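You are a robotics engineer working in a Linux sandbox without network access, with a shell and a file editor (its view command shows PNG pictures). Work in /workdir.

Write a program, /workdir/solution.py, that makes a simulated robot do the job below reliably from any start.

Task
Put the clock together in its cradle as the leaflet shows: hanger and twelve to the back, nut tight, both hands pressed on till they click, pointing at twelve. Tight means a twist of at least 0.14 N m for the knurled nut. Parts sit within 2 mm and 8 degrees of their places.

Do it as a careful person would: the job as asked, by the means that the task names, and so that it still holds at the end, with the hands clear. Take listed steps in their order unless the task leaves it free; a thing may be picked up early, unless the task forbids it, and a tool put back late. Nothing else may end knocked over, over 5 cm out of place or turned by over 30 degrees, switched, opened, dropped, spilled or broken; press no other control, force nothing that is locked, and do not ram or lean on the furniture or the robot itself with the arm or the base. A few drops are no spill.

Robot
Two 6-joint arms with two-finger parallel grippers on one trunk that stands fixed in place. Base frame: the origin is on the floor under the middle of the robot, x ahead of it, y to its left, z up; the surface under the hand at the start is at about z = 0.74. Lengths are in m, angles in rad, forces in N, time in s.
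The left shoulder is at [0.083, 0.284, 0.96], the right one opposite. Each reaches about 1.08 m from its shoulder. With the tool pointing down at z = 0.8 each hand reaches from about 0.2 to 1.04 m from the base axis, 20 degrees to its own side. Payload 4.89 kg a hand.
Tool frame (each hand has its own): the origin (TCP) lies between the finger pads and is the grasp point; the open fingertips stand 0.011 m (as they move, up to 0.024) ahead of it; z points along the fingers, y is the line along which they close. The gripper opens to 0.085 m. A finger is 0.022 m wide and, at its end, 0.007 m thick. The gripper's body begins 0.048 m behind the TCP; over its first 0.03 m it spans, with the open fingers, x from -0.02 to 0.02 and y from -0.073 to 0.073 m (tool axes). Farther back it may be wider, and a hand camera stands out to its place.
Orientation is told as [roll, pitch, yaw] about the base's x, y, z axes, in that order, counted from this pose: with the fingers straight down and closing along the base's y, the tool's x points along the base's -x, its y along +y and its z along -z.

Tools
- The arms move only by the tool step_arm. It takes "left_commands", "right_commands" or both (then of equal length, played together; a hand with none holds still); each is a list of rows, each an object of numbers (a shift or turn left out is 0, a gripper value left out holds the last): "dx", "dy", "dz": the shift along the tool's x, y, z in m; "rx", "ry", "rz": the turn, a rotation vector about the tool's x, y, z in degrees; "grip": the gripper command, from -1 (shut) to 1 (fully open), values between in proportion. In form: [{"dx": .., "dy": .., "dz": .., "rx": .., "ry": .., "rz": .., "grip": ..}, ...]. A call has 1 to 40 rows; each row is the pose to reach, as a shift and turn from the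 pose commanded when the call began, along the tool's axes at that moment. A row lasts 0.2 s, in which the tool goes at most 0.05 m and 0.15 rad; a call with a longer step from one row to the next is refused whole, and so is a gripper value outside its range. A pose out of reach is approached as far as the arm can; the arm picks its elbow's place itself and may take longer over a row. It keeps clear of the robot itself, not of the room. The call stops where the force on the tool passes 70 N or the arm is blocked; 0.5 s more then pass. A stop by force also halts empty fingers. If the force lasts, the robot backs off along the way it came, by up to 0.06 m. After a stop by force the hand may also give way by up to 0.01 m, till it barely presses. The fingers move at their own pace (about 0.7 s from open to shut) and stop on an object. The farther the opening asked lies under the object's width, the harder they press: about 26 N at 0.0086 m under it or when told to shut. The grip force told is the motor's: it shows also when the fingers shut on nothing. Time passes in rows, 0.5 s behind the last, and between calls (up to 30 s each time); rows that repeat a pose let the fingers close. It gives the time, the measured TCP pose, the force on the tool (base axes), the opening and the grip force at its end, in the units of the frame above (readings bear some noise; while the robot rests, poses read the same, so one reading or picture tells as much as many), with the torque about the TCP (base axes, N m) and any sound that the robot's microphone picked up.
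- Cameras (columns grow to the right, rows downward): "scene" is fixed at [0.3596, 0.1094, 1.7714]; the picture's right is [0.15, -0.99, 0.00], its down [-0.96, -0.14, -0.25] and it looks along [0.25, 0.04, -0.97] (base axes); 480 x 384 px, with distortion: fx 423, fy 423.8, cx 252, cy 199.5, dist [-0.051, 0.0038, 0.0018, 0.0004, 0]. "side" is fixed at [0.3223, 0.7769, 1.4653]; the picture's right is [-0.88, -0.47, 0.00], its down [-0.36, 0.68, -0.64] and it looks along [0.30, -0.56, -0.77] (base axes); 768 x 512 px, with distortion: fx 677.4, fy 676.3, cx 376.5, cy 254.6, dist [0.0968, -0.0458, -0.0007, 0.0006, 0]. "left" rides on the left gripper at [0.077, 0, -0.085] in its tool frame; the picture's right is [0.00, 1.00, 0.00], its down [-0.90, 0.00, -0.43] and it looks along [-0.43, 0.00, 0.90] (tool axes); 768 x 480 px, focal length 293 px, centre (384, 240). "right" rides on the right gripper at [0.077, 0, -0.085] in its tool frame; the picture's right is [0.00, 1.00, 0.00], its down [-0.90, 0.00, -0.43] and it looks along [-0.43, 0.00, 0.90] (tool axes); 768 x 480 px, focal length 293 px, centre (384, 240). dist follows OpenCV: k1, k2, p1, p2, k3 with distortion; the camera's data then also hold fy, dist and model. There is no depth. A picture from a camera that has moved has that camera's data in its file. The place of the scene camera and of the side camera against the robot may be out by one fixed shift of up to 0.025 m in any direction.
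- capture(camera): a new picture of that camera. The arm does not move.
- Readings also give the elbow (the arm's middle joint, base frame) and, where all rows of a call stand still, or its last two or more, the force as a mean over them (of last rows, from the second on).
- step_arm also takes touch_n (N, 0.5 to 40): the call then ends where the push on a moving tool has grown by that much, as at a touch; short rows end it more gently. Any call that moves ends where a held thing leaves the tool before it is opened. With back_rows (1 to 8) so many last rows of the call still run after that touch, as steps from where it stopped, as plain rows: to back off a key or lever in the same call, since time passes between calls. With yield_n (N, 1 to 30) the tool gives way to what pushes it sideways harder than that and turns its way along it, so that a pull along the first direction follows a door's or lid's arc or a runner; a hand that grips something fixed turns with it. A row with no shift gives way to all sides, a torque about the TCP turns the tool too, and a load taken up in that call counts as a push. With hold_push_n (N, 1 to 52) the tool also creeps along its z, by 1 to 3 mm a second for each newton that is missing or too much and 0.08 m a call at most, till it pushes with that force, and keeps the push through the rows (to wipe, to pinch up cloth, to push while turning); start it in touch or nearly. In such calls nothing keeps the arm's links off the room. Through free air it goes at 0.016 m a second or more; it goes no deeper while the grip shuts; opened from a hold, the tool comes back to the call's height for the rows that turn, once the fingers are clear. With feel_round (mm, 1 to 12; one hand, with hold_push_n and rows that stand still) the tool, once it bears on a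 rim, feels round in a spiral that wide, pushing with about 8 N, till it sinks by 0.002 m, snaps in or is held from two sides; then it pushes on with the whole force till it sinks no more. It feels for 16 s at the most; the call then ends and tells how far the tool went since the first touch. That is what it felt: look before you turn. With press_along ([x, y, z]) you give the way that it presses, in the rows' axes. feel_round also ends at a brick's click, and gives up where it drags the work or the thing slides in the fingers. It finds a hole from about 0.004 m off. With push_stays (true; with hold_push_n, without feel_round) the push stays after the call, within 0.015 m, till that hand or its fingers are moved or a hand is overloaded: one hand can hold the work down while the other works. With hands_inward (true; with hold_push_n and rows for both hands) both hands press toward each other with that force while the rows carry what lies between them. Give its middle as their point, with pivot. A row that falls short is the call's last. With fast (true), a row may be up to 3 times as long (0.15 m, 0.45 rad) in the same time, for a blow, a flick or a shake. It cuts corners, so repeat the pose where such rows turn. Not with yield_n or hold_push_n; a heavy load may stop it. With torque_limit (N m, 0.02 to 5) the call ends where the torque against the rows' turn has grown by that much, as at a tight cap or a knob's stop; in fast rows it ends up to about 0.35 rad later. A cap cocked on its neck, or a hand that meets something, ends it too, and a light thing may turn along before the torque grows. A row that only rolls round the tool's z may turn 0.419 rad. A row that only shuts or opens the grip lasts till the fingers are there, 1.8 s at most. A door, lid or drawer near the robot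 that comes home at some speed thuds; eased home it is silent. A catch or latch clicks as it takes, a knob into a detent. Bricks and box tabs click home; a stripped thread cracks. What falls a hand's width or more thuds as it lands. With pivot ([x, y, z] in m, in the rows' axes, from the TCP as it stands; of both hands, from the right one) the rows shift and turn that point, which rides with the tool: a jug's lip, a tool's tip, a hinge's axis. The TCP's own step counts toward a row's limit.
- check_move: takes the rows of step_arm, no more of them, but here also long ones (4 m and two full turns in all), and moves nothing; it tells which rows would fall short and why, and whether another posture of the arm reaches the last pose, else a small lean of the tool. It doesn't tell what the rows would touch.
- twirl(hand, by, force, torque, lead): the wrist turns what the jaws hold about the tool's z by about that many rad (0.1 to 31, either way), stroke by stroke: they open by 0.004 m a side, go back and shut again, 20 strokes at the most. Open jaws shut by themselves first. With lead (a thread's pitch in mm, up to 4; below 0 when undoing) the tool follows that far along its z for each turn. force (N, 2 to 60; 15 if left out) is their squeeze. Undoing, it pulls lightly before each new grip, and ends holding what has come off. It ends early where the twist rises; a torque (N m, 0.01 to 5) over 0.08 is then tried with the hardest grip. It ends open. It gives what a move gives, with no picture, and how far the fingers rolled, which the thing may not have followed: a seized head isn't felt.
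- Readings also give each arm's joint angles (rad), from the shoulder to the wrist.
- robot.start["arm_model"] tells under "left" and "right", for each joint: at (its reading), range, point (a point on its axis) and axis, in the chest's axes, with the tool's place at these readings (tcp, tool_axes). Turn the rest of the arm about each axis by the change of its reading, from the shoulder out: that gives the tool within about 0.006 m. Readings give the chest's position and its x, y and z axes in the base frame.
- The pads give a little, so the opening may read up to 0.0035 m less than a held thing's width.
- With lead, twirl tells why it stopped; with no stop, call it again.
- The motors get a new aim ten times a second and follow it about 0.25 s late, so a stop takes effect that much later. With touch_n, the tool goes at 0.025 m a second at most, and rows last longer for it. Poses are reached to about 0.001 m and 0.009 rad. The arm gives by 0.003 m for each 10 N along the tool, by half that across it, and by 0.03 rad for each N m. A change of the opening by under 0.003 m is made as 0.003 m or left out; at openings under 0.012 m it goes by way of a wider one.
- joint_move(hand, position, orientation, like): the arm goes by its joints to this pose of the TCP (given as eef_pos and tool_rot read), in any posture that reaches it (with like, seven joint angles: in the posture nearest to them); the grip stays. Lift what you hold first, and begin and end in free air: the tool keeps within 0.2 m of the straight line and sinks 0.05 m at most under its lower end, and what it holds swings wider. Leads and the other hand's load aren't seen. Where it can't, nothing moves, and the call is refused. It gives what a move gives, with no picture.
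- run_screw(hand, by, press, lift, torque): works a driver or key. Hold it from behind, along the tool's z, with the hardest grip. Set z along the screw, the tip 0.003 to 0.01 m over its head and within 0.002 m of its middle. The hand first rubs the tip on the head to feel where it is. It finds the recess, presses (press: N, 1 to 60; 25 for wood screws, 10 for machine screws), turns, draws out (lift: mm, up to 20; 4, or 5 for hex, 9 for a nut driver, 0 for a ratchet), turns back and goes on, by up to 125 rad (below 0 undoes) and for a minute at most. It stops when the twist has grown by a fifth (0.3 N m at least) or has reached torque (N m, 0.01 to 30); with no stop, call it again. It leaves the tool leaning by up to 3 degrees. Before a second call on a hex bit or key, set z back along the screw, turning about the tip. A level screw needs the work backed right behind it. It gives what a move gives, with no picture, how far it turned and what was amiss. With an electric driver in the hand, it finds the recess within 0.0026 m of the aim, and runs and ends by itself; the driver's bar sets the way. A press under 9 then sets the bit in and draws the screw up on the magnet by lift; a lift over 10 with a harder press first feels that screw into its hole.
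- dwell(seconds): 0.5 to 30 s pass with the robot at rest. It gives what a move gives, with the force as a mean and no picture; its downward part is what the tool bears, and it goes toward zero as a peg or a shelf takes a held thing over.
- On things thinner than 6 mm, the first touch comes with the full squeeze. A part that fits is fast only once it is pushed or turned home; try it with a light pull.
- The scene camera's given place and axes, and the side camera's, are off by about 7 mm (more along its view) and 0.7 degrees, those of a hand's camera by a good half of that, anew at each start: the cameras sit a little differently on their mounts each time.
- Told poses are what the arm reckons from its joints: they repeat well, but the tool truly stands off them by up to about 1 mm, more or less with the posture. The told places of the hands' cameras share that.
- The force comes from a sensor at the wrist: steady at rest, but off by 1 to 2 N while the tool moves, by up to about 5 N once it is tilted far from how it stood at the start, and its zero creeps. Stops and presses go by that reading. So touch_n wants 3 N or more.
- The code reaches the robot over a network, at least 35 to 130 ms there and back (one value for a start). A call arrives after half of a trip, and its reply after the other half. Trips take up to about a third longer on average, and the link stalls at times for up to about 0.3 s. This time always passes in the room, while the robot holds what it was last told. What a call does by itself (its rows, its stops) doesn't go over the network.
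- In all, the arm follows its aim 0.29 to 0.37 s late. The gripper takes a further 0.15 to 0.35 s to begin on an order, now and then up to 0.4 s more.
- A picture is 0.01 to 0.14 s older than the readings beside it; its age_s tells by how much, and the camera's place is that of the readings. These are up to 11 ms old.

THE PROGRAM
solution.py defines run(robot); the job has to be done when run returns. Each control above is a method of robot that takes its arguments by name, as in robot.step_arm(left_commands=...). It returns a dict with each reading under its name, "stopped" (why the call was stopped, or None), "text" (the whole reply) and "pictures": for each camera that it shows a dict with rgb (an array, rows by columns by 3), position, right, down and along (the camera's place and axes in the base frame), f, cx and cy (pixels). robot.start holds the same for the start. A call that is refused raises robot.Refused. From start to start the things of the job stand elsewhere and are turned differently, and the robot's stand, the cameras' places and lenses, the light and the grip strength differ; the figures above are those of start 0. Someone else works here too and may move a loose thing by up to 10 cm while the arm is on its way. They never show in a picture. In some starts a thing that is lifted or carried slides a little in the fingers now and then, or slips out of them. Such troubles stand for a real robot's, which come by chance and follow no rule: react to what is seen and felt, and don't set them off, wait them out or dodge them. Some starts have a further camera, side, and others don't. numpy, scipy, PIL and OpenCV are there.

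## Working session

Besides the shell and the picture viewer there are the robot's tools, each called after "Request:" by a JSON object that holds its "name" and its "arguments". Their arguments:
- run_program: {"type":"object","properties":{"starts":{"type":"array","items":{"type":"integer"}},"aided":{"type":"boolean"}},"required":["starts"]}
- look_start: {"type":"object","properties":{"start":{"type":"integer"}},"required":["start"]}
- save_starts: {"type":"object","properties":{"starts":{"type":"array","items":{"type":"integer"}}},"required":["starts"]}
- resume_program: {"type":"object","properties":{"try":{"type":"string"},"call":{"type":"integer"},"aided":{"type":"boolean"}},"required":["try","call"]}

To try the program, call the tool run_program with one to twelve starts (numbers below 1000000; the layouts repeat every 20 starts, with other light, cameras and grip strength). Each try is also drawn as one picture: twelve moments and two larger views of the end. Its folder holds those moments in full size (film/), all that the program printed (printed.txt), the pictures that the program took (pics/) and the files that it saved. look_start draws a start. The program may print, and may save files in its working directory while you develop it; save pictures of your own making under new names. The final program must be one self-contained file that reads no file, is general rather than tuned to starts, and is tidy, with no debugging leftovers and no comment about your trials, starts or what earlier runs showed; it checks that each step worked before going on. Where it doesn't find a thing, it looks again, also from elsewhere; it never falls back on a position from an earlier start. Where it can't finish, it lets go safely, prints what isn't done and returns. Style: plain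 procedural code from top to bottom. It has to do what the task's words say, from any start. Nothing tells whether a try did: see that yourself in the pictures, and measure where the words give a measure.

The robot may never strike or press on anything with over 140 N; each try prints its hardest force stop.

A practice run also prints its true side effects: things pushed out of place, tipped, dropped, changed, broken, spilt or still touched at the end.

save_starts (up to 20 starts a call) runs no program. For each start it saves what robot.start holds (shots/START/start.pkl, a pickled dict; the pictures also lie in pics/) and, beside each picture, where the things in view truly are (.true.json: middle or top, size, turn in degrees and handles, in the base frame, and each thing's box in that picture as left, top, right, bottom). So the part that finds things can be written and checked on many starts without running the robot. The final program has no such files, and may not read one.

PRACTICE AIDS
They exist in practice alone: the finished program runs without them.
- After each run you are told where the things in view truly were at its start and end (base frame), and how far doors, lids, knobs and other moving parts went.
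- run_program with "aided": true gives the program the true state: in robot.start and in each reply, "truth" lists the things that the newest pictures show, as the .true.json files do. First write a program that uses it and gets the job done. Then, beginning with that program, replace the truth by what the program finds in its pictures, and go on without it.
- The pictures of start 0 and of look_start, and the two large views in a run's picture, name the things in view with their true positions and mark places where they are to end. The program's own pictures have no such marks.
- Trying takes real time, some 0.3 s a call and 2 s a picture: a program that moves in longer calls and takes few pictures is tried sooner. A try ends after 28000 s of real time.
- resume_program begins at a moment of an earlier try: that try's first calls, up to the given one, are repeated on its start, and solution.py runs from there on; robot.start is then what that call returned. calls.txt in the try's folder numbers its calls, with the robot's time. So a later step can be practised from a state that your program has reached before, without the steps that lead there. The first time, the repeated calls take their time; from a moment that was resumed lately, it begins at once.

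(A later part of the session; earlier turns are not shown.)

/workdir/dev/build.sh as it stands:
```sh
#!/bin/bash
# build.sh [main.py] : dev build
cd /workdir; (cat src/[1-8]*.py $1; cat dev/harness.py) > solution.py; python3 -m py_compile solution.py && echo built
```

```bash
cd /workdir && cat src/60_handle.py src/70_dial.py
```

```text
BUSH_TOP, PIN_TOP = 0.017, 0.030                # above the movement's top face, like the seats
SEATS = {'rubber washer': 0.002, 'dial': 0.008, 'brass washer': 0.0096, 'nut': 0.0166,
         'hour hand': 0.0237, 'minute hand': 0.0305}
STAND_OFF = {'nut': 0.0055, 'hour hand': 0.0013, 'minute hand': 0.0013}     # above the seat, till fastened
GRIPS = {'movement': (0.008, -0.003), 'rubber washer': (0.026, 0.007), 'brass washer': (0.021, 0.0065),
         'nut': (0.021, 0.006), 'hour hand': (0.0144, 0.006), 'minute hand': (0.0144, 0.0056),
         'dial': (0.006, 0.0)}                  # width, and depth of the fingertips under the top face
LEAN = 1.05                     # of the tool over a washer that lies flat: only the fingers' corners hold it
CORNER = np.array([-0.0115, 0.0, TIP - 0.0009])
BULK = {'cradle': (0.05, 0.07), 'dial': (0.05, 0.11), 'rest': (0.05, 0.07)}  # the gripper's span and berth beside these
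HANDS = ('hour hand', 'minute hand')
WASHERS = ('rubber washer', 'brass washer')


def seat_of(kind):
    if kind == 'movement':
        return world['cradle'] @ frame(0.0145 * UP)
    yaw = yaw_of(world['movement'])
    if kind in HANDS:
        yaw += wrap(yaw_of(world['dial']) - yaw) / 2
    return frame(world['movement'][:3, 3] + SEATS[kind] * UP, turn([0, 0, yaw]))


def tool_frame(hand):
    return frame(np.array(now[hand + '_eef_pos']), tool_axes(read_pose(hand)))


def pose_of(tool, near_yaw):
    roll, pitch, yaw = Rotation.from_matrix(tool[:3, :3] @ TOOL_DOWN).as_euler('xyz')
    return tool_pose(tool[:3, 3], near_yaw + wrap(yaw - near_yaw), pitch, roll)


def lean_of(axis):
    """The shortest turn that takes the upright to this axis."""
    return Rotation.align_vectors([axis], [UP])[0].as_matrix()


def holding(hand, kind):
    width = GRIPS[kind][0]
    return 0.7 * width < now[hand + '_width'] < width + 0.0025 and now[hand + '_grip_force'] > 0.5


def leaning(hand):
    return aim[hand][4] > 0.8


def shut_on(robot, hand, kind):
    """Grip a part. A hard squeeze would shoot rubber, or what the fingers' corners hold, out of them."""
    set_jaws(robot, hand, GRIPS[kind][0] - 0.0018 if kind == 'rubber washer' or leaning(hand) else 0.0)
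    return holding(hand, kind)


def grip_yaw(hand, kind, avoid):
    """The tool's yaw for taking a part: across a hand's blade, square to a lean, else where the fingers have room."""
    part = world[kind]
    ahead = bearing(hand, part[:3, 3])[0]
    if kind in HANDS:
        yaw = ahead + wrap(yaw_of(part) - ahead)
        return yaw if abs(yaw - ahead) < 2.6 else yaw - np.pi * np.sign(yaw - ahead)
    if tilt_of(part) > 0.15:
        return wrap(2 * np.arctan2(part[1, 2], part[0, 2])) / 2
    spin = wrap(yaw_of(world['cradle']) - yaw_of(part)) if kind == 'movement' else 0.0

    def merit(yaw):
        room = 0.01
        for name, other in world.items():
            span, berth = BULK.get(name, (0.022, 0.025))
            for side in (-1, 1) if name != kind else ():
                room = min(room, np.linalg.norm((part[:3, 3] + side * span * heading(yaw + np.pi / 2) - other[:3, 3])[:2]) - berth)
        strain = max(abs(yaw - ahead / 2), abs(yaw + spin - bearing(hand, world['cradle'][:3, 3])[0] / 2))
        return room - 0.002 * strain - max(0, strain - 2.1) - 0.05 * sum(np.cos(yaw - bad) ** 2 for bad in avoid)

    return max(np.radians(np.arange(-130, 131, 5)), key=merit)


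def plan_grip(hand, kind, avoid):
    """The tool's yaw and lean for taking a part, and how deep the fingers go under its top face."""
    part = world[kind]
    if kind in WASHERS and tilt_of(part) < 0.15 and abs(part[2, 3] - ON_POSTS) > 0.004:
        swing = (-1.75, -1.1, -0.4)[len(avoid) % 3]
        return bearing(hand, part[:3, 3])[0] + swing, LEAN, SHAPES[kind]['height'] + 0.0015
    return grip_yaw(hand, kind, avoid), 0.0, GRIPS[kind][1]


def grip_pose(kind, yaw, lean, gap):
    """The tool's pose with the fingers' lowest point this far above the part's top face."""
    axis = world[kind][:3, 2]
    axes = lean_of(axis) @ turn([0, lean, yaw]) @ TOOL_DOWN
    return pose_of(frame(world[kind][:3, 3] + gap * axis - axes @ (CORNER if lean else TIP * UP), axes), yaw)


def support_of(view, kind, pose):
    """The share of a part's edges that a view shows at this pose."""
    shape = SHAPES[kind]
    return fit([view], shape['edges'], shape.get('posts', []), pose, [0.0005] * 3 + [0.005] * 3, reaches=(2, 1.5))[1]


def reach_for(robot, hand, kind, views, avoid):
    """Bring the open fingers down round a part that these views show. Gives whether they got there."""
    yaw, lean, depth = plan_grip(hand, kind, avoid)
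    travel(robot, hand, grip_pose(kind, yaw, lean, 0.11))
    if approach(robot, hand, grip_pose(kind, yaw, lean, 0.04 if kind == 'movement' else 0.015), step=0.01):
        avoid.append(yaw)
        return False
    view = look(robot, hand)
    pose = refine(views + [view], kind, world[kind])[0]
    log('low look', pose, support_of(view, kind, pose), 'yaw', np.degrees(yaw), 'lean', lean)
    keep(kind, view, pose)
    if support_of(view, kind, pose) < 0.35:
        return False
    world[kind] = pose
    goal = grip_pose(kind, yaw, lean, -depth)
    approach(robot, hand, goal)
    view = look(robot, hand)
    log('at depth', (read_pose(hand) - goal) * 1000, support_of(view, kind, pose))
    keep(kind, view, pose)
    if (read_pose(hand) - goal)[:3] @ pose[:3, 2] > max(0.0025, depth - SHAPES[kind]['height'] + 0.001):
        avoid.append(yaw)
        return False
    return support_of(view, kind, pose) > 0.25


def pick(robot, kind):
    """Take a part from above. Gives the hand that holds it."""
    avoid = []
    for _ in range(4):
        views = locate(robot, kind)
        hand = views[0]['hand']
        if kind == 'movement':
            locate(robot, 'cradle', hand)
        set_jaws(robot, hand, GRIPS[kind][0] + 0.013)
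        if reach_for(robot, hand, kind, views, avoid):
            if shut_on(robot, hand, kind):
                carried[hand] = kind, np.linalg.inv(tool_frame(hand)) @ world[kind]
                go(robot, hand, raised(aim[hand], 0.025), step=0.01)
                return hand
            set_jaws(robot, hand, GRIPS[kind][0] + 0.013)
        move(robot, hand, backed(aim[hand], 0.06))
    raise Trouble(f'the {kind} could not be gripped')


def check_grip(robot, hand):
    """Look how the held part sits in the fingers. One that has slid has to be put down and taken anew."""
    kind, held = carried[hand]
    if not holding(hand, kind):
        raise Trouble(f'the {kind} has slipped out')
    view, shape = look(robot, hand), SHAPES[kind]
    tool = frame(view['place'], view['axes'])
    edges, posts = shape['edges'] + shape.get('hanger', []), shape.get('posts', [])
    tilts = [0.05, 0.05, 1e-5] if kind in WASHERS else [0.01, 0.03, 1e-5 if kind == 'nut' else 0.1]
    expected = orient([view], kind, tool @ held) if kind in HANDS else tool @ held
    for across, along, limit in ((0.008, 0.01, 0.004), (0.003, 0.0, 0.0016)):
        spread = [0.002, 0.001, 0.004 if along else 0.0003] + tilts
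        pose = snap([view], edges, posts, expected, across, along, across / 8)
        pose, support = fit([view], edges, posts, pose, spread, tool[:3, :3])
        slide = np.linalg.norm(pose[:3, 3] - expected[:3, 3])
        log('in hand', kind, (np.linalg.inv(tool) @ pose)[:3, 3] * 1000, 'was', held[:3, 3] * 1000, pose, 'support', support)
        keep(kind + ' in hand', view, pose)
        if support > 0.5:
            carried[hand] = kind, np.linalg.inv(tool) @ pose
            if slide > limit:
                break
    if support <= 0.5 or slide > limit:
        raise Trouble(f'the {kind} has slid in the fingers')


def pose_to_seat(hand):
    """The tool's pose that puts the held part on its seat. A slight tilt in the fingers is taken for none."""
    kind, held = carried[hand]
    seat = seat_of(kind) @ frame(np.zeros(3), turn([0, 0, -1.9 if leaning(hand) else 0.0]))
    axes = TOOL_DOWN @ held[:3, :3]
    lean = lean_of(axes[:, 2])
    spin = np.eye(3) if SHAPES[kind].get('round') else lean.T @ axes
    axes = TOOL_DOWN @ (lean if axes[2, 2] < np.cos(0.07) else np.eye(3)) @ spin
    return pose_of(seat @ np.linalg.inv(frame(held[:3, 3], axes)), bearing(hand, seat[:3, 3])[0])


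def bring_near(robot, hand):
    """Carry a part from the right toward the cradle low over the table, keeping in front of the leaflet."""
    x, y = world['cradle'][:2, 3] - [0.02, 0.19]
    if aim[hand][1] < y:
        height = max(aim[hand][2], 0.8)
        travel(robot, hand, np.r_[min(x, aim[hand][0]), y, height, aim[hand][3:]], height)


def set_down(robot, hand, kind):
    """Lower the held part into the cradle or down the shaft: a washer to the bush, others till they need fastening."""
    height = SHAPES[kind]['height']
    hover = 0.03 if kind == 'movement' else PIN_TOP - SEATS[kind] + height + 0.012
    stop = BUSH_TOP - SEATS[kind] + height + 0.001 if kind in WASHERS else STAND_OFF.get(kind, 0.0)
    slack = 0.0026 if SHAPES[kind].get('round') else 0.0015
    for _ in range(3):
        check_grip(robot, hand)
        bring_near(robot, hand)
        over = raised(pose_to_seat(hand), hover)
        travel(robot, hand, over, over[2])
        check_grip(robot, hand)
        seated = pose_to_seat(hand)
        go(robot, hand, raised(seated, hover - 0.007), step=0.01)
        approach(robot, hand, raised(seated, stop - (0.0 if kind in WASHERS else 0.002)))
        log('lowered', (read_pose(hand) - raised(seated, stop)) * 1000)
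        for aid in ({'yield_n': 1.0}, {'feel_round': 2.5}):
            if kind not in WASHERS and holding(hand, kind) and read_pose(hand)[2] > seated[2] + stop + slack:
                push(robot, hand, 7.0, **aid)
                log('pushed', aid, (read_pose(hand) - raised(seated, stop)) * 1000)
        if holding(hand, kind) and read_pose(hand)[2] < seated[2] + stop + slack:
            return
        go(robot, hand, raised(aim[hand], seated[2] + hover - aim[hand][2]), step=0.01)
    raise Trouble(f'the {kind} does not go down to its seat')


def release(robot, hand):
    kind, _ = carried.pop(hand)
    set_jaws(robot, hand, GRIPS[kind][0] + 0.013)
    move(robot, hand, backed(aim[hand], 0.045), step=0.015)


PINCH_RADIUS = 0.08             # of the TCP from the dial's middle
DIAL_LEAD = 0.055               # tightening the nut turns the dial back by about this much
LEVEL_POSTURE = [0.5, 0.2, 0.0, 1.9, 0.53, -1.57]       # tool level, wrist above it
DOWN_POSTURE = [0.13, 0.09, 0.0, 1.71, 1.8, 1.57, 0.13]
SWAP_PLACE = [0.58, -0.1, 1.16]                         # free air in which the wrist can turn over


def level_pose(dial, way, skew, side):
    """The level tool heading this way, with the dial's rim between its fingers."""
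    place = dial[:3, 3] - 0.0027 * UP - PINCH_RADIUS * heading(way - skew)
    return tool_pose(place, way - side * np.pi / 2, 0.0, side * np.pi / 2)


def swap_pose(side):
    return tool_pose(SWAP_PLACE, 0.6 - side * np.pi / 2, 0.0, side * np.pi / 2)


def room_round(pose, obstacles):
    """The least gap between the level tool and these upright posts, each given as place and radius."""
    body = [((0, 0, -back), 0.045 if back < 0.16 else 0.06) for back in np.arange(0.06, 0.27, 0.02)]
    body.append((CAMERA_PLACE, 0.04))
    places = pose[:3] + np.array([point for point, _ in body]) @ tool_axes(pose).T
    radii = np.array([radius for _, radius in body])
    return min(np.min(np.linalg.norm(places[:, :2] - place[:2], axis=1) - radii) - radius for place, radius in obstacles)


def ease_of(pose):
    """How far the level tool is from where the right arm cramps or comes near the trunk."""
    way = tool_axes(pose)[:, 2]
    wrist = pose[:3] - 0.242 * way
    ahead, distance = bearing('right', wrist)
    bend = wrap(np.arctan2(way[1], way[0]) - ahead)
    return min(wrist[0] - 0.25, 0.86 - distance, 0.15 * (1.25 - abs(bend - 0.13)))


def plan_pinch(start, end):
    """The roomiest way to pinch the dial's rim so that it can be taken from start to end."""
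    spin = wrap(yaw_of(end) - yaw_of(start))
    cradle, rest = (end[:3, 3], 0.05), (world['rest'][:3, 3], 0.05)
    loose = [(world[kind][:3, 3], 0.0) for kind in ('brass washer', 'nut', *HANDS) if kind in world]
    plans = []
    for side in (1, -1):
        for way in np.radians(np.arange(-30, 91, 5)):
            for skew in np.radians(np.arange(-40, 41, 10)):
                take, leave = level_pose(start, way, skew, side), level_pose(end, way + spin, skew, side)
                poses = [backed(take, 0.045), *np.linspace(take, leave, 5), backed(leave, 0.045)]
                room = min(min(room_round(pose, [cradle]) for pose in poses), min(ease_of(pose) for pose in poses),
                           min(room_round(pose, [rest] + loose) for pose in poses[-2:]))
                plans.append((min(room, 0.04) + 0.1 * room - 0.015 * abs(skew) + 0.002 * side, room, take))
    _, room, take = max(plans, key=lambda plan: plan[0])
    log('plan', take[:3] * 1000, np.degrees(take[3:]), room)
    if room < -0.01 or start[2, 3] < 0.8:
        raise Trouble('there is no room to pinch the dial')
    return take


def turn_wrist(robot, goal, posture):
    note(robot.joint_move(hand='right', position=goal[:3].tolist(), orientation=goal[3:].tolist(), like=posture))
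    aim['right'] = goal.copy()
    aim['right'] = read_pose('right')


def watch_from(robot, place):
    """Put the left camera straight above a place, with its gripper out of the right one's way."""
    pose = tool_pose(place + 0.2 * UP, bearing('left', place)[0] + 1.5, 0.4445)
    pose[:3] -= tool_axes(pose) @ (CAMERA_PLACE + mount['left'][:3])
    travel(robot, 'left', pose)


def watch_dial(robot, expected):
    """The dial's pose as the left camera sees it."""
    view, edges = look(robot, 'left'), SHAPES['dial']['edges']
    pose, support = fit([view], edges, [], snap([view], edges, [], expected, 0.006, 0.002), [0.003] * 3 + [0.05] * 3)
    log('dial seen', pose, 'expected', expected, support)
    keep('dial', view, pose)
    if support < 0.55:
        pose = measure([view], 'dial', expected[:3, 3], 0.1)
    if pose is None:
        raise Trouble('the dial is out of sight')
    return pose


def check_pinch(robot):
    """Note how the dial sits in the right hand. Gives its pose."""
    if not holding('right', 'dial'):
        raise Trouble('the dial has slipped out')
    dial = watch_dial(robot, tool_frame('right') @ carried['right'][1])
    carried['right'] = 'dial', np.linalg.inv(tool_frame('right')) @ dial
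    return dial


def pinch_dial(robot, end):
    """Take the dial by its rim with the right tool level."""
    locate(robot, 'dial')
    dial = world['dial']
    world.setdefault('rest', dial)
    take = plan_pinch(dial, end)
    side = np.sign(take[3])
    watch_from(robot, dial[:3, 3])
    go(robot, 'right', tool_pose(SWAP_PLACE))
    turn_wrist(robot, swap_pose(side), LEVEL_POSTURE + [-side * 1.57])
    set_jaws(robot, 'right', 0.024)
    go(robot, 'right', raised(backed(take, 0.045), 0.17), raised(backed(take, 0.045), 0.06))
    for goal in (backed(take, 0.045), take):
        if np.linalg.norm(watch_dial(robot, dial)[:2, 3] - dial[:2, 3]) > 0.004:
            raise Trouble('the dial has been moved')
        if approach(robot, 'right', goal, touch=5.0, step=0.005):
            raise Trouble('something is in the way of the dial\'s rim')
    if not shut_on(robot, 'right', 'dial'):
        raise Trouble('the dial could not be gripped')
    carried['right'] = 'dial', np.linalg.inv(tool_frame('right')) @ dial
    world['dial'] = check_pinch(robot)


def carry_dial(robot):
    """The right hand takes the dial to the shaft, guided by the left camera."""
    place = world['movement'][:3, 3]
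    views = views_from_above(robot, 'left', place)
    watch_from(robot, seat_of('dial')[:3, 3])
    shaft, support = refine(views + [look(robot, 'left')], 'movement', world['movement'])
    log('left movement', shaft, support)
    if support < 0.35:
        raise Trouble('the left camera does not find the shaft')
    end = frame(shaft[:3, 3] + SEATS['dial'] * UP, turn([0, 0, yaw_of(shaft) + DIAL_LEAD]))
    pinch_dial(robot, end)
    watch_from(robot, end[:3, 3])
    go(robot, 'right', raised(aim['right'], 0.045), step=0.01)
    for _ in range(3):
        for gap in (0.042, 0.034, 0.034, 0.018, 0.018, -0.002):
            goal = raised(pose_of(end @ np.linalg.inv(carried['right'][1]), aim['right'][5]), gap)
            if gap > PIN_TOP:
                touched = not move(robot, 'right', goal, step=0.02)
            else:
                touched = approach(robot, 'right', goal, touch=3.5)
            dial = check_pinch(robot)
            if touched:
                break
        if dial[2, 3] < end[2, 3] + 0.003:
            world['dial'] = seat_of('dial')
            release(robot, 'right')
            return turn_tool_down(robot)
        go(robot, 'right', raised(aim['right'], end[2, 3] + 0.042 - dial[2, 3]), step=0.01)
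    raise Trouble('the dial does not go down to its seat')


def turn_tool_down(robot):
    park(robot, 'left')
    move(robot, 'right', raised(aim['right'], 0.99 - aim['right'][2]), swap_pose(np.sign(aim['right'][3])))
    turn_wrist(robot, tool_pose(SWAP_PLACE), DOWN_POSTURE)
```

```bash
cd /workdir && cat src/80_steps.py; cat dev/harness.py dev/inj.py dev/r1.py dev/last.sh dev/sub.py
```

```text
STEPS = ('movement', 'rubber washer', 'dial', 'brass washer', 'nut', 'hour hand', 'minute hand')
TIGHTENING = 0.2                # N m


def clicked():
    return any('snap' in sound or 'click' in sound for sound in sounds)


def carry(robot, kind):
    """Take a part from wherever it lies to the cradle, and leave it there."""
    if kind == 'dial':
        return carry_dial(robot)
    hand = pick(robot, kind)
    sounds.clear()
    set_down(robot, hand, kind)
    for force in (15.0, 20.0):
        if kind in HANDS and not clicked():
            push(robot, hand, force)
    world[kind] = seat_of(kind)
    release(robot, hand)


def over_nut(robot, rise):
    """Put the open fingers round the nut, with the tool straight."""
    pose = tool_pose(seat_of('nut')[:3, 3] + (TIP - 0.0052 + rise) * UP)
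    if aim['right'][2] > pose[2] + 0.01:
        set_jaws(robot, 'right', 0.032)
        travel(robot, 'right', raised(pose, 0.03))
    go(robot, 'right', pose, step=0.01)


def twirl(robot, angle):
    note(robot.twirl(hand='right', by=angle, force=15, torque=TIGHTENING * (1 if angle > 0 else 3),
                     lead=float(np.sign(angle))))
    aim['right'] = read_pose('right')
    return str(now['stopped'] or '')


def tighten_nut(robot):
    """Run the nut down turn by turn till it resists."""
    for turns in range(12):
        over_nut(robot, 0.0 if turns else 0.002)
        stop = twirl(robot, 2 * np.pi)
        if stop:
            break
    go(robot, 'right', raised(aim['right'], 0.04), step=0.015)
    if 'torque' not in stop:
        raise Trouble('the nut does not come tight')


def tap_down(robot, kind):
    """Stroke down the bush with a fingertip on each side of it, for a washer that hangs there."""
    seat = seat_of(kind)
    set_jaws(robot, 'right', 0.012)
    for yaw in (0.8, -0.8):
        pose = tool_pose(seat[:3, 3] + (TIP + 0.001) * UP, yaw)
        travel(robot, 'right', raised(pose, 0.035))
        touched = approach(robot, 'right', pose, touch=8.0)
        log('tap', touched, (read_pose('right') - pose) * 1000)
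        go(robot, 'right', raised(pose, 0.035), step=0.015)
        if not touched:
            return


def press_hand(robot, kind):
    """Press on a hand's hub with the fingertips, one on each side of the pin."""
    seat = seat_of(kind)
    pose = tool_pose(seat[:3, 3] + TIP * UP, yaw_of(seat))
    set_jaws(robot, 'right', 0.007)
    travel(robot, 'right', raised(pose, 0.015))
    approach(robot, 'right', raised(pose, -0.002))
    for force in (18.0, 26.0, 34.0):
        if not clicked():
            push(robot, 'right', force)
    go(robot, 'right', raised(aim['right'], 0.05), step=0.015)
    if not clicked():
        raise Trouble(f'the {kind} did not click')


def askew(kind):
    """The turn that would make a seated part point to the back."""
    return wrap(yaw_of(seat_of(kind)) - yaw_of(world[kind]))


def roll_tool(robot, angle, **options):
    goal = aim['right'] + [0, 0, 0, 0, 0, angle]
    play(robot, 'right', path(aim['right'], goal, 0.01) + [goal] * 2, **options)
    aim['right'] = read_pose('right')


def turn_hand(robot, kind):
    """Take a seated hand by its hub and turn it to twelve."""
    pose = tool_pose(world[kind][:3, 3] + (TIP - 0.005) * UP, wrap(2 * yaw_of(world[kind])) / 2)
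    set_jaws(robot, 'right', 0.024)
    travel(robot, 'right', raised(pose, 0.02))
    if not approach(robot, 'right', pose) and shut_on(robot, 'right', kind):
        roll_tool(robot, askew(kind), torque_limit=0.15)
    set_jaws(robot, 'right', 0.024)
    go(robot, 'right', raised(aim['right'], 0.04), step=0.015)


def turn_dial(robot):
    """Turn the loose dial's twelve to the back, with a fingertip on each side of the shaft."""
    angle = askew('dial') + DIAL_LEAD
    pose = tool_pose(world['dial'][:3, 3] + TIP * UP, -angle / 2)
    set_jaws(robot, 'right', 0.044)
    travel(robot, 'right', raised(pose, 0.035))
    if approach(robot, 'right', raised(pose, -0.005)):
        roll_tool(robot, angle, hold_push_n=8.0)
    go(robot, 'right', raised(aim['right'], 0.05), step=0.015)


def on_seat(robot, kind, rise=0.0):
    """Look whether a part sits on its seat, or this far above it. If so, note how it and the shaft now lie."""
    seat, shape = frame(rise * UP) @ seat_of(kind), SHAPES[kind]
    set_jaws(robot, 'right', 0.05)
    views = views_from_above(robot, 'right', seat[:3, 3], 0.11 if kind in ('movement', 'dial') else 0.07, (1.0, 0.0, -1.0))
    if kind == 'rubber washer':
        return rubber_shows(views, seat)
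    pose, support = refine(views, kind, orient(views, kind, seat))
    colour = agreement(views, shape['cues'][:1], pose[None, :3, 3], pose[None, :3, :3])[0]
    off = pose[:3, 3] - seat[:3, 3]
    log('on seat', kind, pose, 'off', off * 1000, 'support', support, 'colour', colour)
    keep(kind, views[-1], pose)
    if min(support, colour) < 0.4 or np.linalg.norm(off[:2]) > 0.003 or abs(off[2]) > 0.0022 or tilt_of(pose) > 0.11:
        return False
    if kind == 'movement' and abs(wrap(yaw_of(pose) - yaw_of(seat))) > 0.1:
        return False
    world[kind] = pose
    if kind in ('brass washer', 'nut') and not rise:
        world['movement'][2, 3] += off[2]
    if kind in HANDS:
        world['movement'][:2, 3] = pose[:2, 3]
    else:
        posts = [(radius, max(low, SEATS.get(kind, 0.0) + rise + 0.001), high) for radius, low, high in SHAFT]
        world['movement'] = fit(views, [], posts, world['movement'], [0.001] * 2 + [1e-5] * 4)[0]
    if kind == 'nut':
        world['dial'] = refine(views, 'dial', orient(views, 'dial', world['dial']))[0]
        log('dial', world['dial'])
    log('shaft', world['movement'])
    return True


def let_go(robot):
    """Put back whatever is held, and lift the empty fingers clear."""
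    for hand in list(carried):
        kind, held = carried[hand]
        if shut_on(robot, hand, kind):
            back = pose_of(world[kind] @ np.linalg.inv(held), aim[hand][5])
            travel(robot, hand, raised(back, 0.045), 0.88)
            approach(robot, hand, raised(back, -0.002))
            release(robot, hand)
        else:
            world[kind] = frame(np.r_[read_pose(hand)[:2], LOW])
            del carried[hand]
    if abs(aim['right'][3]) > 1:
        set_jaws(robot, 'right', 0.024)
        approach(robot, 'right', backed(aim['right'], 0.04), touch=8.0)
        turn_tool_down(robot)
    for hand in aim:
        move(robot, hand, raised(aim[hand], max(0.0, TRAVEL_HEIGHT - aim[hand][2])))


def set_straight(robot, kind):
    """Turn what points amiss. Gives whether all pointed right as it was."""
    if kind in HANDS and abs(askew(kind)) > 0.06:
        turn_hand(robot, kind)
    elif kind == 'nut' and abs(askew('dial')) > 0.1:
        over_nut(robot, 0.0)
        twirl(robot, -np.pi)
        set_jaws(robot, 'right', 0.032)
        go(robot, 'right', raised(aim['right'], 0.04), step=0.015)
        turn_dial(robot)
    elif kind == 'dial' and abs(askew('dial') + DIAL_LEAD) > 0.05:
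        turn_dial(robot)
    else:
        return True
    return False


def fit_part(robot, kind):
    """Bring a part, fasten it and check it. After a mishap, begin anew from what is seen."""
    for attempt in range(6):
        try:
            if attempt and kind in WASHERS:
                tap_down(robot, kind)
            if not (attempt and any(on_seat(robot, kind, rise) for rise in {0.0, STAND_OFF.get(kind, 0.0)})):
                carry(robot, kind)
            if kind == 'nut':
                tighten_nut(robot)
            elif kind in HANDS and not clicked():
                press_hand(robot, kind)
            if on_seat(robot, kind) and set_straight(robot, kind):
                return
            print(f'The {kind} did not sit right.')
        except (Trouble, robot.Refused) as trouble:
            print(f'With the {kind}: {trouble}.')
            let_go(robot)
    raise Trouble(f'the {kind} could not be fitted')


def run(robot):
    note(robot.start)
    for state in (aim, world, carried):
        state.clear()
    for hand in BASES:
        aim[hand], mount[hand] = read_pose(hand), np.zeros(6)
        set_balance(hand, [look(robot, hand)])
    steps = list(STEPS)
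    try:
        find_parts(robot)
        calibrate_camera(robot, 'right', 'rubber washer')
        calibrate_camera(robot, 'left', 'dial')
        while steps:
            checkpoint(steps[0])
            fit_part(robot, steps[0])
            steps.pop(0)
        print('The clock is put together.')
    except (Trouble, robot.Refused) as trouble:
        print(f'Not done: {", ".join(steps)} ({trouble}).')
    try:
        let_go(robot)
        for hand in BASES:
            park(robot, hand)
    except (Trouble, robot.Refused) as trouble:
        print(f'The arms could not be parked ({trouble}).')


# ---- development harness
import pickle, time as _time, os, builtins
np.set_printoptions(precision=1, suppress=True, linewidth=220)
KEPT = []; ROBOT = []; LOG = open('log.txt', 'w'); T0 = _time.time()
NAMES = {'clock movement': 'movement', 'poured clock face': 'dial', 'knurled nut': 'nut'}
def _fmt(a):
    if isinstance(a, np.ndarray) and a.shape == (4, 4):
        return '%s yaw %.1f tilt %.1f' % (a[:3, 3] * 1000, np.degrees(yaw_of(a)), np.degrees(tilt_of(a)))
    if isinstance(a, (float, np.floating)): return '%.3f' % a
    return str(a)
def log(*a): builtins.print('[%d]' % Proxy.n, *map(_fmt, a), file=LOG, flush=True)
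def print(*a): log('PRINT', *a); builtins.print('[%d]' % Proxy.n, *a)
def keep(name, view, pose=None):
    KEPT.append((Proxy.n, name, {k: v for k, v in view.items() if k in ('hand', 'rgb', 'f', 'centre', 'opening', 'place', 'axes', 'truth')}, pose))
    t = view.get('truth', {}).get(name.replace(' in hand', ''))
    if t and pose is not None:
        log('      truth', name, np.array(t['centre']) * 1000, 'yaw', (t['yaw'] + 270) % 360 - 180, 'tilt', t['tilt'], 'z', t['foot_top_z'])
class Proxy:
    n = 0; truth = {}
    def __init__(s, r): s.r = r; s.start = r.start; s.Refused = r.Refused; s.f = open('trace.txt', 'w')
    def __getattr__(s, name):
        def call(**k):
            try: o = getattr(s.r, name)(**k)
            except s.r.Refused as e:
                log('REFUSED', name, str(e)[:300]); raise
            Proxy.n += 1
            if name == 'capture':
                t = o.get('truth') or []
                if isinstance(t, dict): t = t.get('things', [])
                Proxy.truth = {NAMES.get(x['name'], x['name']): x for x in t}
            if name not in ('capture', 'check_move'):
                h = k.get('hand') or ('left' if 'left_commands' in k else 'right')
                line = '%d %s %s t%.0f p%s r%s F%s w%.1f g%.0f %s' % (Proxy.n, name, h[0], o['time'], np.array(o[h + '_eef_pos']) * 1000, np.degrees(o[h + '_tool_rot']), np.array(o[h + '_wrist_force']), o[h + '_width'] * 1000, o[h + '_grip_force'], {a: b for a, b in k.items() if 'commands' not in a and a not in ('hand', 'like')} or '')
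                extra = [l for l in o['text'].split('\n') if not l.startswith(('left', 'right', 'time', 'chest', 'truth')) and 'joints allow' not in l]
                s.f.write(line + ' | ' + ' '.join(extra) + '\n'); s.f.flush()
                if (o['stopped'] and 'as much as was asked' not in o['text']) or 'heard' in o['text'] or 'feel_round' in k or VERBOSE: log('   ', line, '|', ' '.join(extra)[:400])
            return o
        return call
VERBOSE = False
STATE = ('aim', 'mount', 'balance', 'world', 'now', 'carried')
def checkpoint(name, **more):
    d = {k: {a: b for a, b in globals()[k].items() if a not in ('pictures', 'truth')} for k in STATE}
    pickle.dump((Proxy.n, d, more), open('cp_%s.pkl' % name.replace(' ', '_'), 'wb')); log('==== checkpoint', name, 'robot t', now.get('time'), 'real', _time.time() - T0)
def restore(path):
    Proxy.n, d, more = pickle.load(open(path, 'rb'))
    for k in STATE: globals()[k].update(d.get(k, {}))
    now.update(ROBOT[0].start)
    for h in aim: aim[h] = read_pose(h)
    return more
if 'main' not in globals(): main = run
def run(robot):
    ROBOT.append(robot)
    try: main(Proxy(robot))
    finally:
        log('end, real', _time.time() - T0)
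        pickle.dump((KEPT, mount, balance), open('kept.pkl', 'wb'))
_look = look
def look(robot, hand):
    v = _look(robot, hand); v['truth'] = Proxy.truth; keep('view', v); return v
def show(robot, kind, *a):
    look(robot, 'right'); t=Proxy.truth.get(kind); builtins.print(*a, kind, t and (t['centre'],t['yaw'],t['tilt']))
    return t
def drop_at(robot, kind, place, yaw=0.0, pitch=0.0, roll=0.0):
    """dev: carry the part to a place and let it fall; then react as to a slip"""
    hand = pick(robot, kind)
    travel(robot, hand, tool_pose(place, yaw, pitch, roll), 0.89)
    set_jaws(robot, hand, 0.04); robot.dwell(seconds=2)
    go(robot, hand, tool_pose(np.r_[place[:2], max(place[2], 0.88)]))
    show(robot, kind, 'dropped')
    let_go(robot)
def main(robot):
    restore('/workdir/runs/021_start5/cp_rubber_washer.pkl')
    drop_at(robot, 'rubber washer', [0.68, -0.17, 0.8])
    fit_part(robot, 'rubber washer')
    fit_part(robot, 'dial')
    world['dial'] = frame(np.zeros(3), turn([0, 0, 0.3])) @ frame(np.zeros(3)); world['dial'][:3, 3] = seat_of('dial')[:3, 3]
    turn_dial(robot); show(robot, 'dial', 'turned')
    builtins.print(on_seat(robot, 'dial'), set_straight(robot, 'dial')); show(robot, 'dial', 'straight')
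    on_seat(robot, 'dial')
    checkpoint('brass washer')
    drop_at(robot, 'brass washer', [0.66, -0.2, 0.8])
    fit_part(robot, 'brass washer')
    checkpoint('nut')
#!/bin/bash
cd /workdir; d=$(ls -d runs/*|tail -1); grep -v "truth" $d/log.txt | grep -E "${1:-.}" | cut -c1-${2:-200}
def sub(p,a,b):
    p='/workdir/src/'+p; s=open(p).read(); assert a in s,(p,a); open(p,'w').write(s.replace(a,b,1))
def cut(p,a,b,new):
    """replace from a up to (not including) b"""
    p='/workdir/src/'+p; s=open(p).read(); i=s.index(a); j=s.index(b,i+1) if b else len(s); open(p,'w').write(s[:i]+new+s[j:])
```

```bash
cd /workdir && rm -rf runs/0[0-2]*/pics runs/03[0-3]*/pics; df -h . | tail -1; dev/build.sh
```

```text
/dev/vda        252G  5.2G   76G   7% /
built
```

Request:
{"name": "run_program", "arguments": {"starts": [13,15,17,19,22,25,38,29], "aided": true}}

```text
start 13: the program ran to its end; ended at 1044 s after 525 calls; force stops 0; side effects: none; picture: runs/035_start13/film.png
truly, at the start (base frame, m): clock movement middle [0.831, -0.236, 0.763], turned 60.0 degrees; rubber washer middle [0.547, -0.22, 0.756], turned -86.0 degrees; poured clock face middle [0.756, 0.149, 0.818], turned -75.0 degrees; brass washer middle [0.551, -0.275, 0.756], turned -86.0 degrees; knurled nut middle [0.621, -0.443, 0.744], turned -113.0 degrees; hour hand middle [0.657, -0.237, 0.758], turned -86.0 degrees; minute hand middle [0.672, -0.296, 0.758], turned -86.0 degrees; dial rest middle [0.756, 0.149, 0.777], turned -103.0 degrees; clock parts board middle [0.619, -0.27, 0.747], turned -86.0 degrees
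truly, at the end (base frame, m): clock movement middle [0.746, -0.03, 0.825], turned -91.0 degrees; rubber washer middle [0.735, -0.03, 0.819], turned -128.0 degrees; poured clock face middle [0.735, -0.03, 0.823], turned -92.0 degrees; brass washer middle [0.735, -0.03, 0.827], turned -107.0 degrees; knurled nut middle [0.735, -0.03, 0.831], turned -129.0 degrees; hour hand middle [0.653, -0.239, 0.758], turned -83.0 degrees; minute hand middle [0.672, -0.296, 0.758], turned -86.0 degrees
[112] With the rubber washer: the rubber washer has slid in the fingers.
[143] With the rubber washer: the rubber washer has slid in the fingers.
[188] The rubber washer did not sit right.
[342] With the hour hand: the hour hand has slid in the fingers.
[376] With the hour hand: the hour hand has slid in the fingers.
[413] With the hour hand: the hour hand has slid in the fingers.
[447] With the hour hand: the hour hand has slid in the fingers.
[481] With the hour hand: the hour hand has slid in the fingers.
[515] With the hour hand: the hour hand has slid in the fingers.
[522] Not done: hour hand, minute hand (the hour hand could not be fitted).

start 15: the program ran to its end; ended at 940 s after 466 calls; force stops 0; side effects: none; picture: runs/035_start15/film.png
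truly, at the start (base frame, m): clock movement middle [0.743, 0.03, 0.763], turned -95.0 degrees; rubber washer middle [0.557, -0.087, 0.756], turned -101.0 degrees; poured clock face middle [0.606, 0.312, 0.818], turned -41.0 degrees; brass washer middle [0.547, -0.141, 0.756], turned -101.0 degrees; knurled nut middle [0.622, -0.355, 0.744], turned 87.0 degrees; hour hand middle [0.659, -0.133, 0.758], turned -101.0 degrees; minute hand middle [0.658, -0.194, 0.758], turned -101.0 degrees; dial rest middle [0.606, 0.312, 0.777], turned -69.0 degrees; clock parts board middle [0.613, -0.154, 0.747], turned -101.0 degrees; leaflet middle [0.922, 0.004, 0.873], turned -91.0 degrees
truly, at the end (base frame, m): clock movement middle [0.696, 0.119, 0.825], turned -92.0 degrees; rubber washer middle [0.685, 0.119, 0.819], turned -123.0 degrees; poured clock face middle [0.685, 0.12, 0.823], turned -94.0 degrees; brass washer middle [0.685, 0.12, 0.827], turned -129.0 degrees; knurled nut middle [0.685, 0.12, 0.831], turned 59.0 degrees; hour hand middle [0.704, 0.12, 0.838], turned -90.0 degrees; minute hand middle [0.715, 0.12, 0.846], turned -90.0 degrees
[233] With the nut: the right arm stopped: stopped in row 5 (right hand): the held thing left the tool; the commanded pose is now the measured one.
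[335] The hour hand did not sit right.
[356] The hour hand did not sit right.
[377] The hour hand did not sit right.
[398] The hour hand did not sit right.
[419] The hour hand did not sit right.
[461] The clock is put together.

start 17: the program ran to its end; ended at 822 s after 392 calls; force stops 0; side effects: none; picture: runs/035_start17/film.png
truly, at the start (base frame, m): clock movement middle [0.626, 0.181, 0.763], turned -91.0 degrees; rubber washer middle [0.609, -0.179, 0.756], turned -71.0 degrees; poured clock face middle [0.715, 0.297, 0.818], turned -52.0 degrees; brass washer middle [0.626, -0.231, 0.756], turned -71.0 degrees; knurled nut middle [0.711, -0.382, 0.744], turned 91.0 degrees; hour hand middle [0.719, -0.168, 0.758], turned -71.0 degrees; minute hand middle [0.749, -0.221, 0.758], turned -71.0 degrees; dial rest middle [0.715, 0.297, 0.777], turned -80.0 degrees; clock parts board middle [0.691, -0.209, 0.747], turned -71.0 degrees; leaflet middle [1.011, 0.139, 0.873], turned -87.0 degrees
truly, at the end (base frame, m): clock movement middle [0.746, 0.07, 0.825], turned -89.0 degrees; rubber washer middle [0.735, 0.07, 0.819], turned -91.0 degrees; poured clock face middle [0.735, 0.07, 0.823], turned -90.0 degrees; brass washer middle [0.735, 0.07, 0.827], turned -87.0 degrees; knurled nut middle [0.735, 0.07, 0.831], turned 68.0 degrees; hour hand middle [0.754, 0.07, 0.839], turned -90.0 degrees; minute hand middle [0.765, 0.07, 0.846], turned -90.0 degrees
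[89] With the movement: the right arm stopped: stopped in row 5 (right hand): the held thing left the tool; the commanded pose is now the measured one.
[119] With the movement: the movement has slipped out.
[186] The rubber washer did not sit right.
[387] The clock is put together.

start 19: the program ran to its end; ended at 691 s after 310 calls; force stops 0; side effects: none; picture: runs/035_start19/film.png
truly, at the start (base frame, m): clock movement middle [0.71, 0.079, 0.763], turned -64.0 degrees; rubber washer middle [0.548, -0.071, 0.756], turned -73.0 degrees; poured clock face middle [0.638, 0.34, 0.818], turned -39.0 degrees; brass washer middle [0.564, -0.124, 0.756], turned -73.0 degrees; knurled nut middle [0.576, -0.283, 0.744], turned -136.0 degrees; hour hand middle [0.659, -0.063, 0.758], turned -73.0 degrees; minute hand middle [0.687, -0.117, 0.758], turned -73.0 degrees; clock parts board middle [0.629, -0.103, 0.747], turned -73.0 degrees
truly, at the end (base frame, m): clock movement middle [0.696, 0.17, 0.825], turned -89.0 degrees; rubber washer middle [0.685, 0.17, 0.819], turned -106.0 degrees; poured clock face middle [0.685, 0.17, 0.823], turned -90.0 degrees; brass washer middle [0.685, 0.17, 0.827], turned -96.0 degrees; knurled nut middle [0.685, 0.17, 0.831], turned -162.0 degrees; hour hand middle [0.704, 0.17, 0.839], turned -90.0 degrees; minute hand middle [0.715, 0.17, 0.846], turned -90.0 degrees
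[305] The clock is put together.

start 22: the program ran to its end; ended at 779 s after 352 calls; force stops 0; side effects: none; picture: runs/035_start22/film.png
truly, at the start (base frame, m): clock movement middle [0.531, 0.123, 0.763], turned -18.0 degrees; rubber washer middle [0.593, -0.028, 0.756], turned -120.0 degrees; poured clock face middle [0.645, 0.463, 0.818], turned -63.0 degrees; brass washer middle [0.565, -0.076, 0.756], turned -120.0 degrees; knurled nut middle [0.59, -0.277, 0.744], turned -137.0 degrees; hour hand middle [0.674, -0.104, 0.758], turned -120.0 degrees; minute hand middle [0.653, -0.162, 0.758], turned -120.0 degrees; dial rest middle [0.645, 0.463, 0.777], turned -91.0 degrees; clock parts board middle [0.624, -0.11, 0.747], turned -120.0 degrees; leaflet middle [0.928, 0.201, 0.873], turned -103.0 degrees
truly, at the end (base frame, m): clock movement middle [0.646, 0.17, 0.825], turned -92.0 degrees; rubber washer middle [0.636, 0.17, 0.819], turned -145.0 degrees; poured clock face middle [0.636, 0.17, 0.823], turned -93.0 degrees; brass washer middle [0.635, 0.17, 0.827], turned -140.0 degrees; knurled nut middle [0.635, 0.17, 0.831], turned -170.0 degrees; hour hand middle [0.654, 0.171, 0.839], turned -88.0 degrees; minute hand middle [0.665, 0.171, 0.846], turned -89.0 degrees; dial rest middle [0.645, 0.463, 0.777], turned -91.0 degrees
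[127] The rubber washer did not sit right.
[305] The hour hand did not sit right.
[347] The clock is put together.

start 25: the program ran to its end; ended at 839 s after 382 calls; force stops 0; side effects: none; picture: runs/035_start25/film.png
truly, at the start (base frame, m): clock movement middle [0.643, -0.145, 0.763], turned -83.0 degrees; rubber washer middle [0.736, -0.243, 0.756], turned -111.0 degrees; poured clock face middle [0.683, 0.277, 0.818], turned -35.0 degrees; brass washer middle [0.717, -0.294, 0.756], turned -111.0 degrees; knurled nut middle [0.627, -0.447, 0.744], turned 2.0 degrees; hour hand middle [0.829, -0.305, 0.758], turned -111.0 degrees; minute hand middle [0.818, -0.365, 0.758], turned -111.0 degrees; dial rest middle [0.683, 0.277, 0.777], turned -63.0 degrees; clock parts board middle [0.78, -0.318, 0.747], turned -111.0 degrees; leaflet middle [1.009, 0.076, 0.873], turned -76.0 degrees
truly, at the end (base frame, m): clock movement middle [0.746, -0.03, 0.825], turned -89.0 degrees; rubber washer middle [0.735, -0.03, 0.819], turned -114.0 degrees; poured clock face middle [0.735, -0.029, 0.823], turned -89.0 degrees; brass washer middle [0.735, -0.03, 0.827], turned -125.0 degrees; knurled nut middle [0.735, -0.03, 0.831], turned -18.0 degrees; hour hand middle [0.754, -0.03, 0.839], turned -90.0 degrees; minute hand middle [0.765, -0.03, 0.846], turned -90.0 degrees
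[141] The rubber washer did not sit right.
[300] With the hour hand: the hour hand has slid in the fingers.
[377] The clock is put together.

start 38: the program ran to its end; ended at 894 s after 431 calls; force stops 0; side effects: none; picture: runs/035_start38/film.png
truly, at the start (base frame, m): clock movement middle [0.521, 0.013, 0.763], turned 139.0 degrees; rubber washer middle [0.598, -0.135, 0.756], turned -99.0 degrees; poured clock face middle [0.527, 0.448, 0.818], turned -98.0 degrees; brass washer middle [0.59, -0.19, 0.756], turned -99.0 degrees; knurled nut middle [0.409, -0.175, 0.744], turned 81.0 degrees; hour hand middle [0.701, -0.177, 0.758], turned -99.0 degrees; minute hand middle [0.703, -0.238, 0.758], turned -99.0 degrees; clock parts board middle [0.657, -0.201, 0.747], turned -99.0 degrees; leaflet middle [0.817, 0.215, 0.873], turned -110.0 degrees
truly, at the end (base frame, m): clock movement middle [0.646, 0.17, 0.825], turned -89.0 degrees; rubber washer middle [0.636, 0.17, 0.819], turned -122.0 degrees; poured clock face middle [0.635, 0.17, 0.823], turned -92.0 degrees; brass washer middle [0.635, 0.17, 0.827], turned -116.0 degrees; knurled nut middle [0.635, 0.17, 0.831], turned 51.0 degrees; hour hand middle [0.654, 0.17, 0.839], turned -89.0 degrees; minute hand middle [0.665, 0.17, 0.846], turned -91.0 degrees; dial rest middle [0.527, 0.448, 0.777], turned -126.0 degrees
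[140] With the rubber washer: the rubber washer has slid in the fingers.
[185] The rubber washer did not sit right.
[356] The hour hand did not sit right.
[377] The hour hand did not sit right.
[427] The clock is put together.

start 29: the program ran to its end; ended at 853 s after 395 calls; force stops 0; side effects: none; picture: runs/035_start29/film.png
truly, at the start (base frame, m): clock movement middle [0.598, -0.171, 0.763], turned -150.0 degrees; rubber washer middle [0.517, -0.369, 0.756], turned -72.0 degrees; poured clock face middle [0.555, 0.225, 0.818], turned -36.0 degrees; brass washer middle [0.534, -0.421, 0.756], turned -72.0 degrees; knurled nut middle [0.638, -0.484, 0.748], turned 105.0 degrees; hour hand middle [0.628, -0.359, 0.758], turned -72.0 degrees; minute hand middle [0.657, -0.412, 0.758], turned -72.0 degrees; dial rest middle [0.555, 0.225, 0.777], turned -64.0 degrees; clock parts board middle [0.598, -0.4, 0.747], turned -72.0 degrees; leaflet middle [0.87, 0.066, 0.873], turned -80.0 degrees
truly, at the end (base frame, m): clock movement middle [0.646, -0.03, 0.825], turned -89.0 degrees; rubber washer middle [0.635, -0.03, 0.819], turned -77.0 degrees; poured clock face middle [0.634, -0.03, 0.823], turned -90.0 degrees; brass washer middle [0.635, -0.03, 0.827], turned -77.0 degrees; knurled nut middle [0.635, -0.03, 0.831], turned 162.0 degrees; hour hand middle [0.653, -0.03, 0.839], turned -90.0 degrees; minute hand middle [0.664, -0.03, 0.846], turned -90.0 degrees; clock parts board middle [0.598, -0.4, 0.747], turned -72.0 degrees
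[113] With the rubber washer: the rubber washer has slid in the fingers.
[144] With the rubber washer: the rubber washer has slid in the fingers.
[189] The rubber washer did not sit right.
[390] The clock is put together.
```

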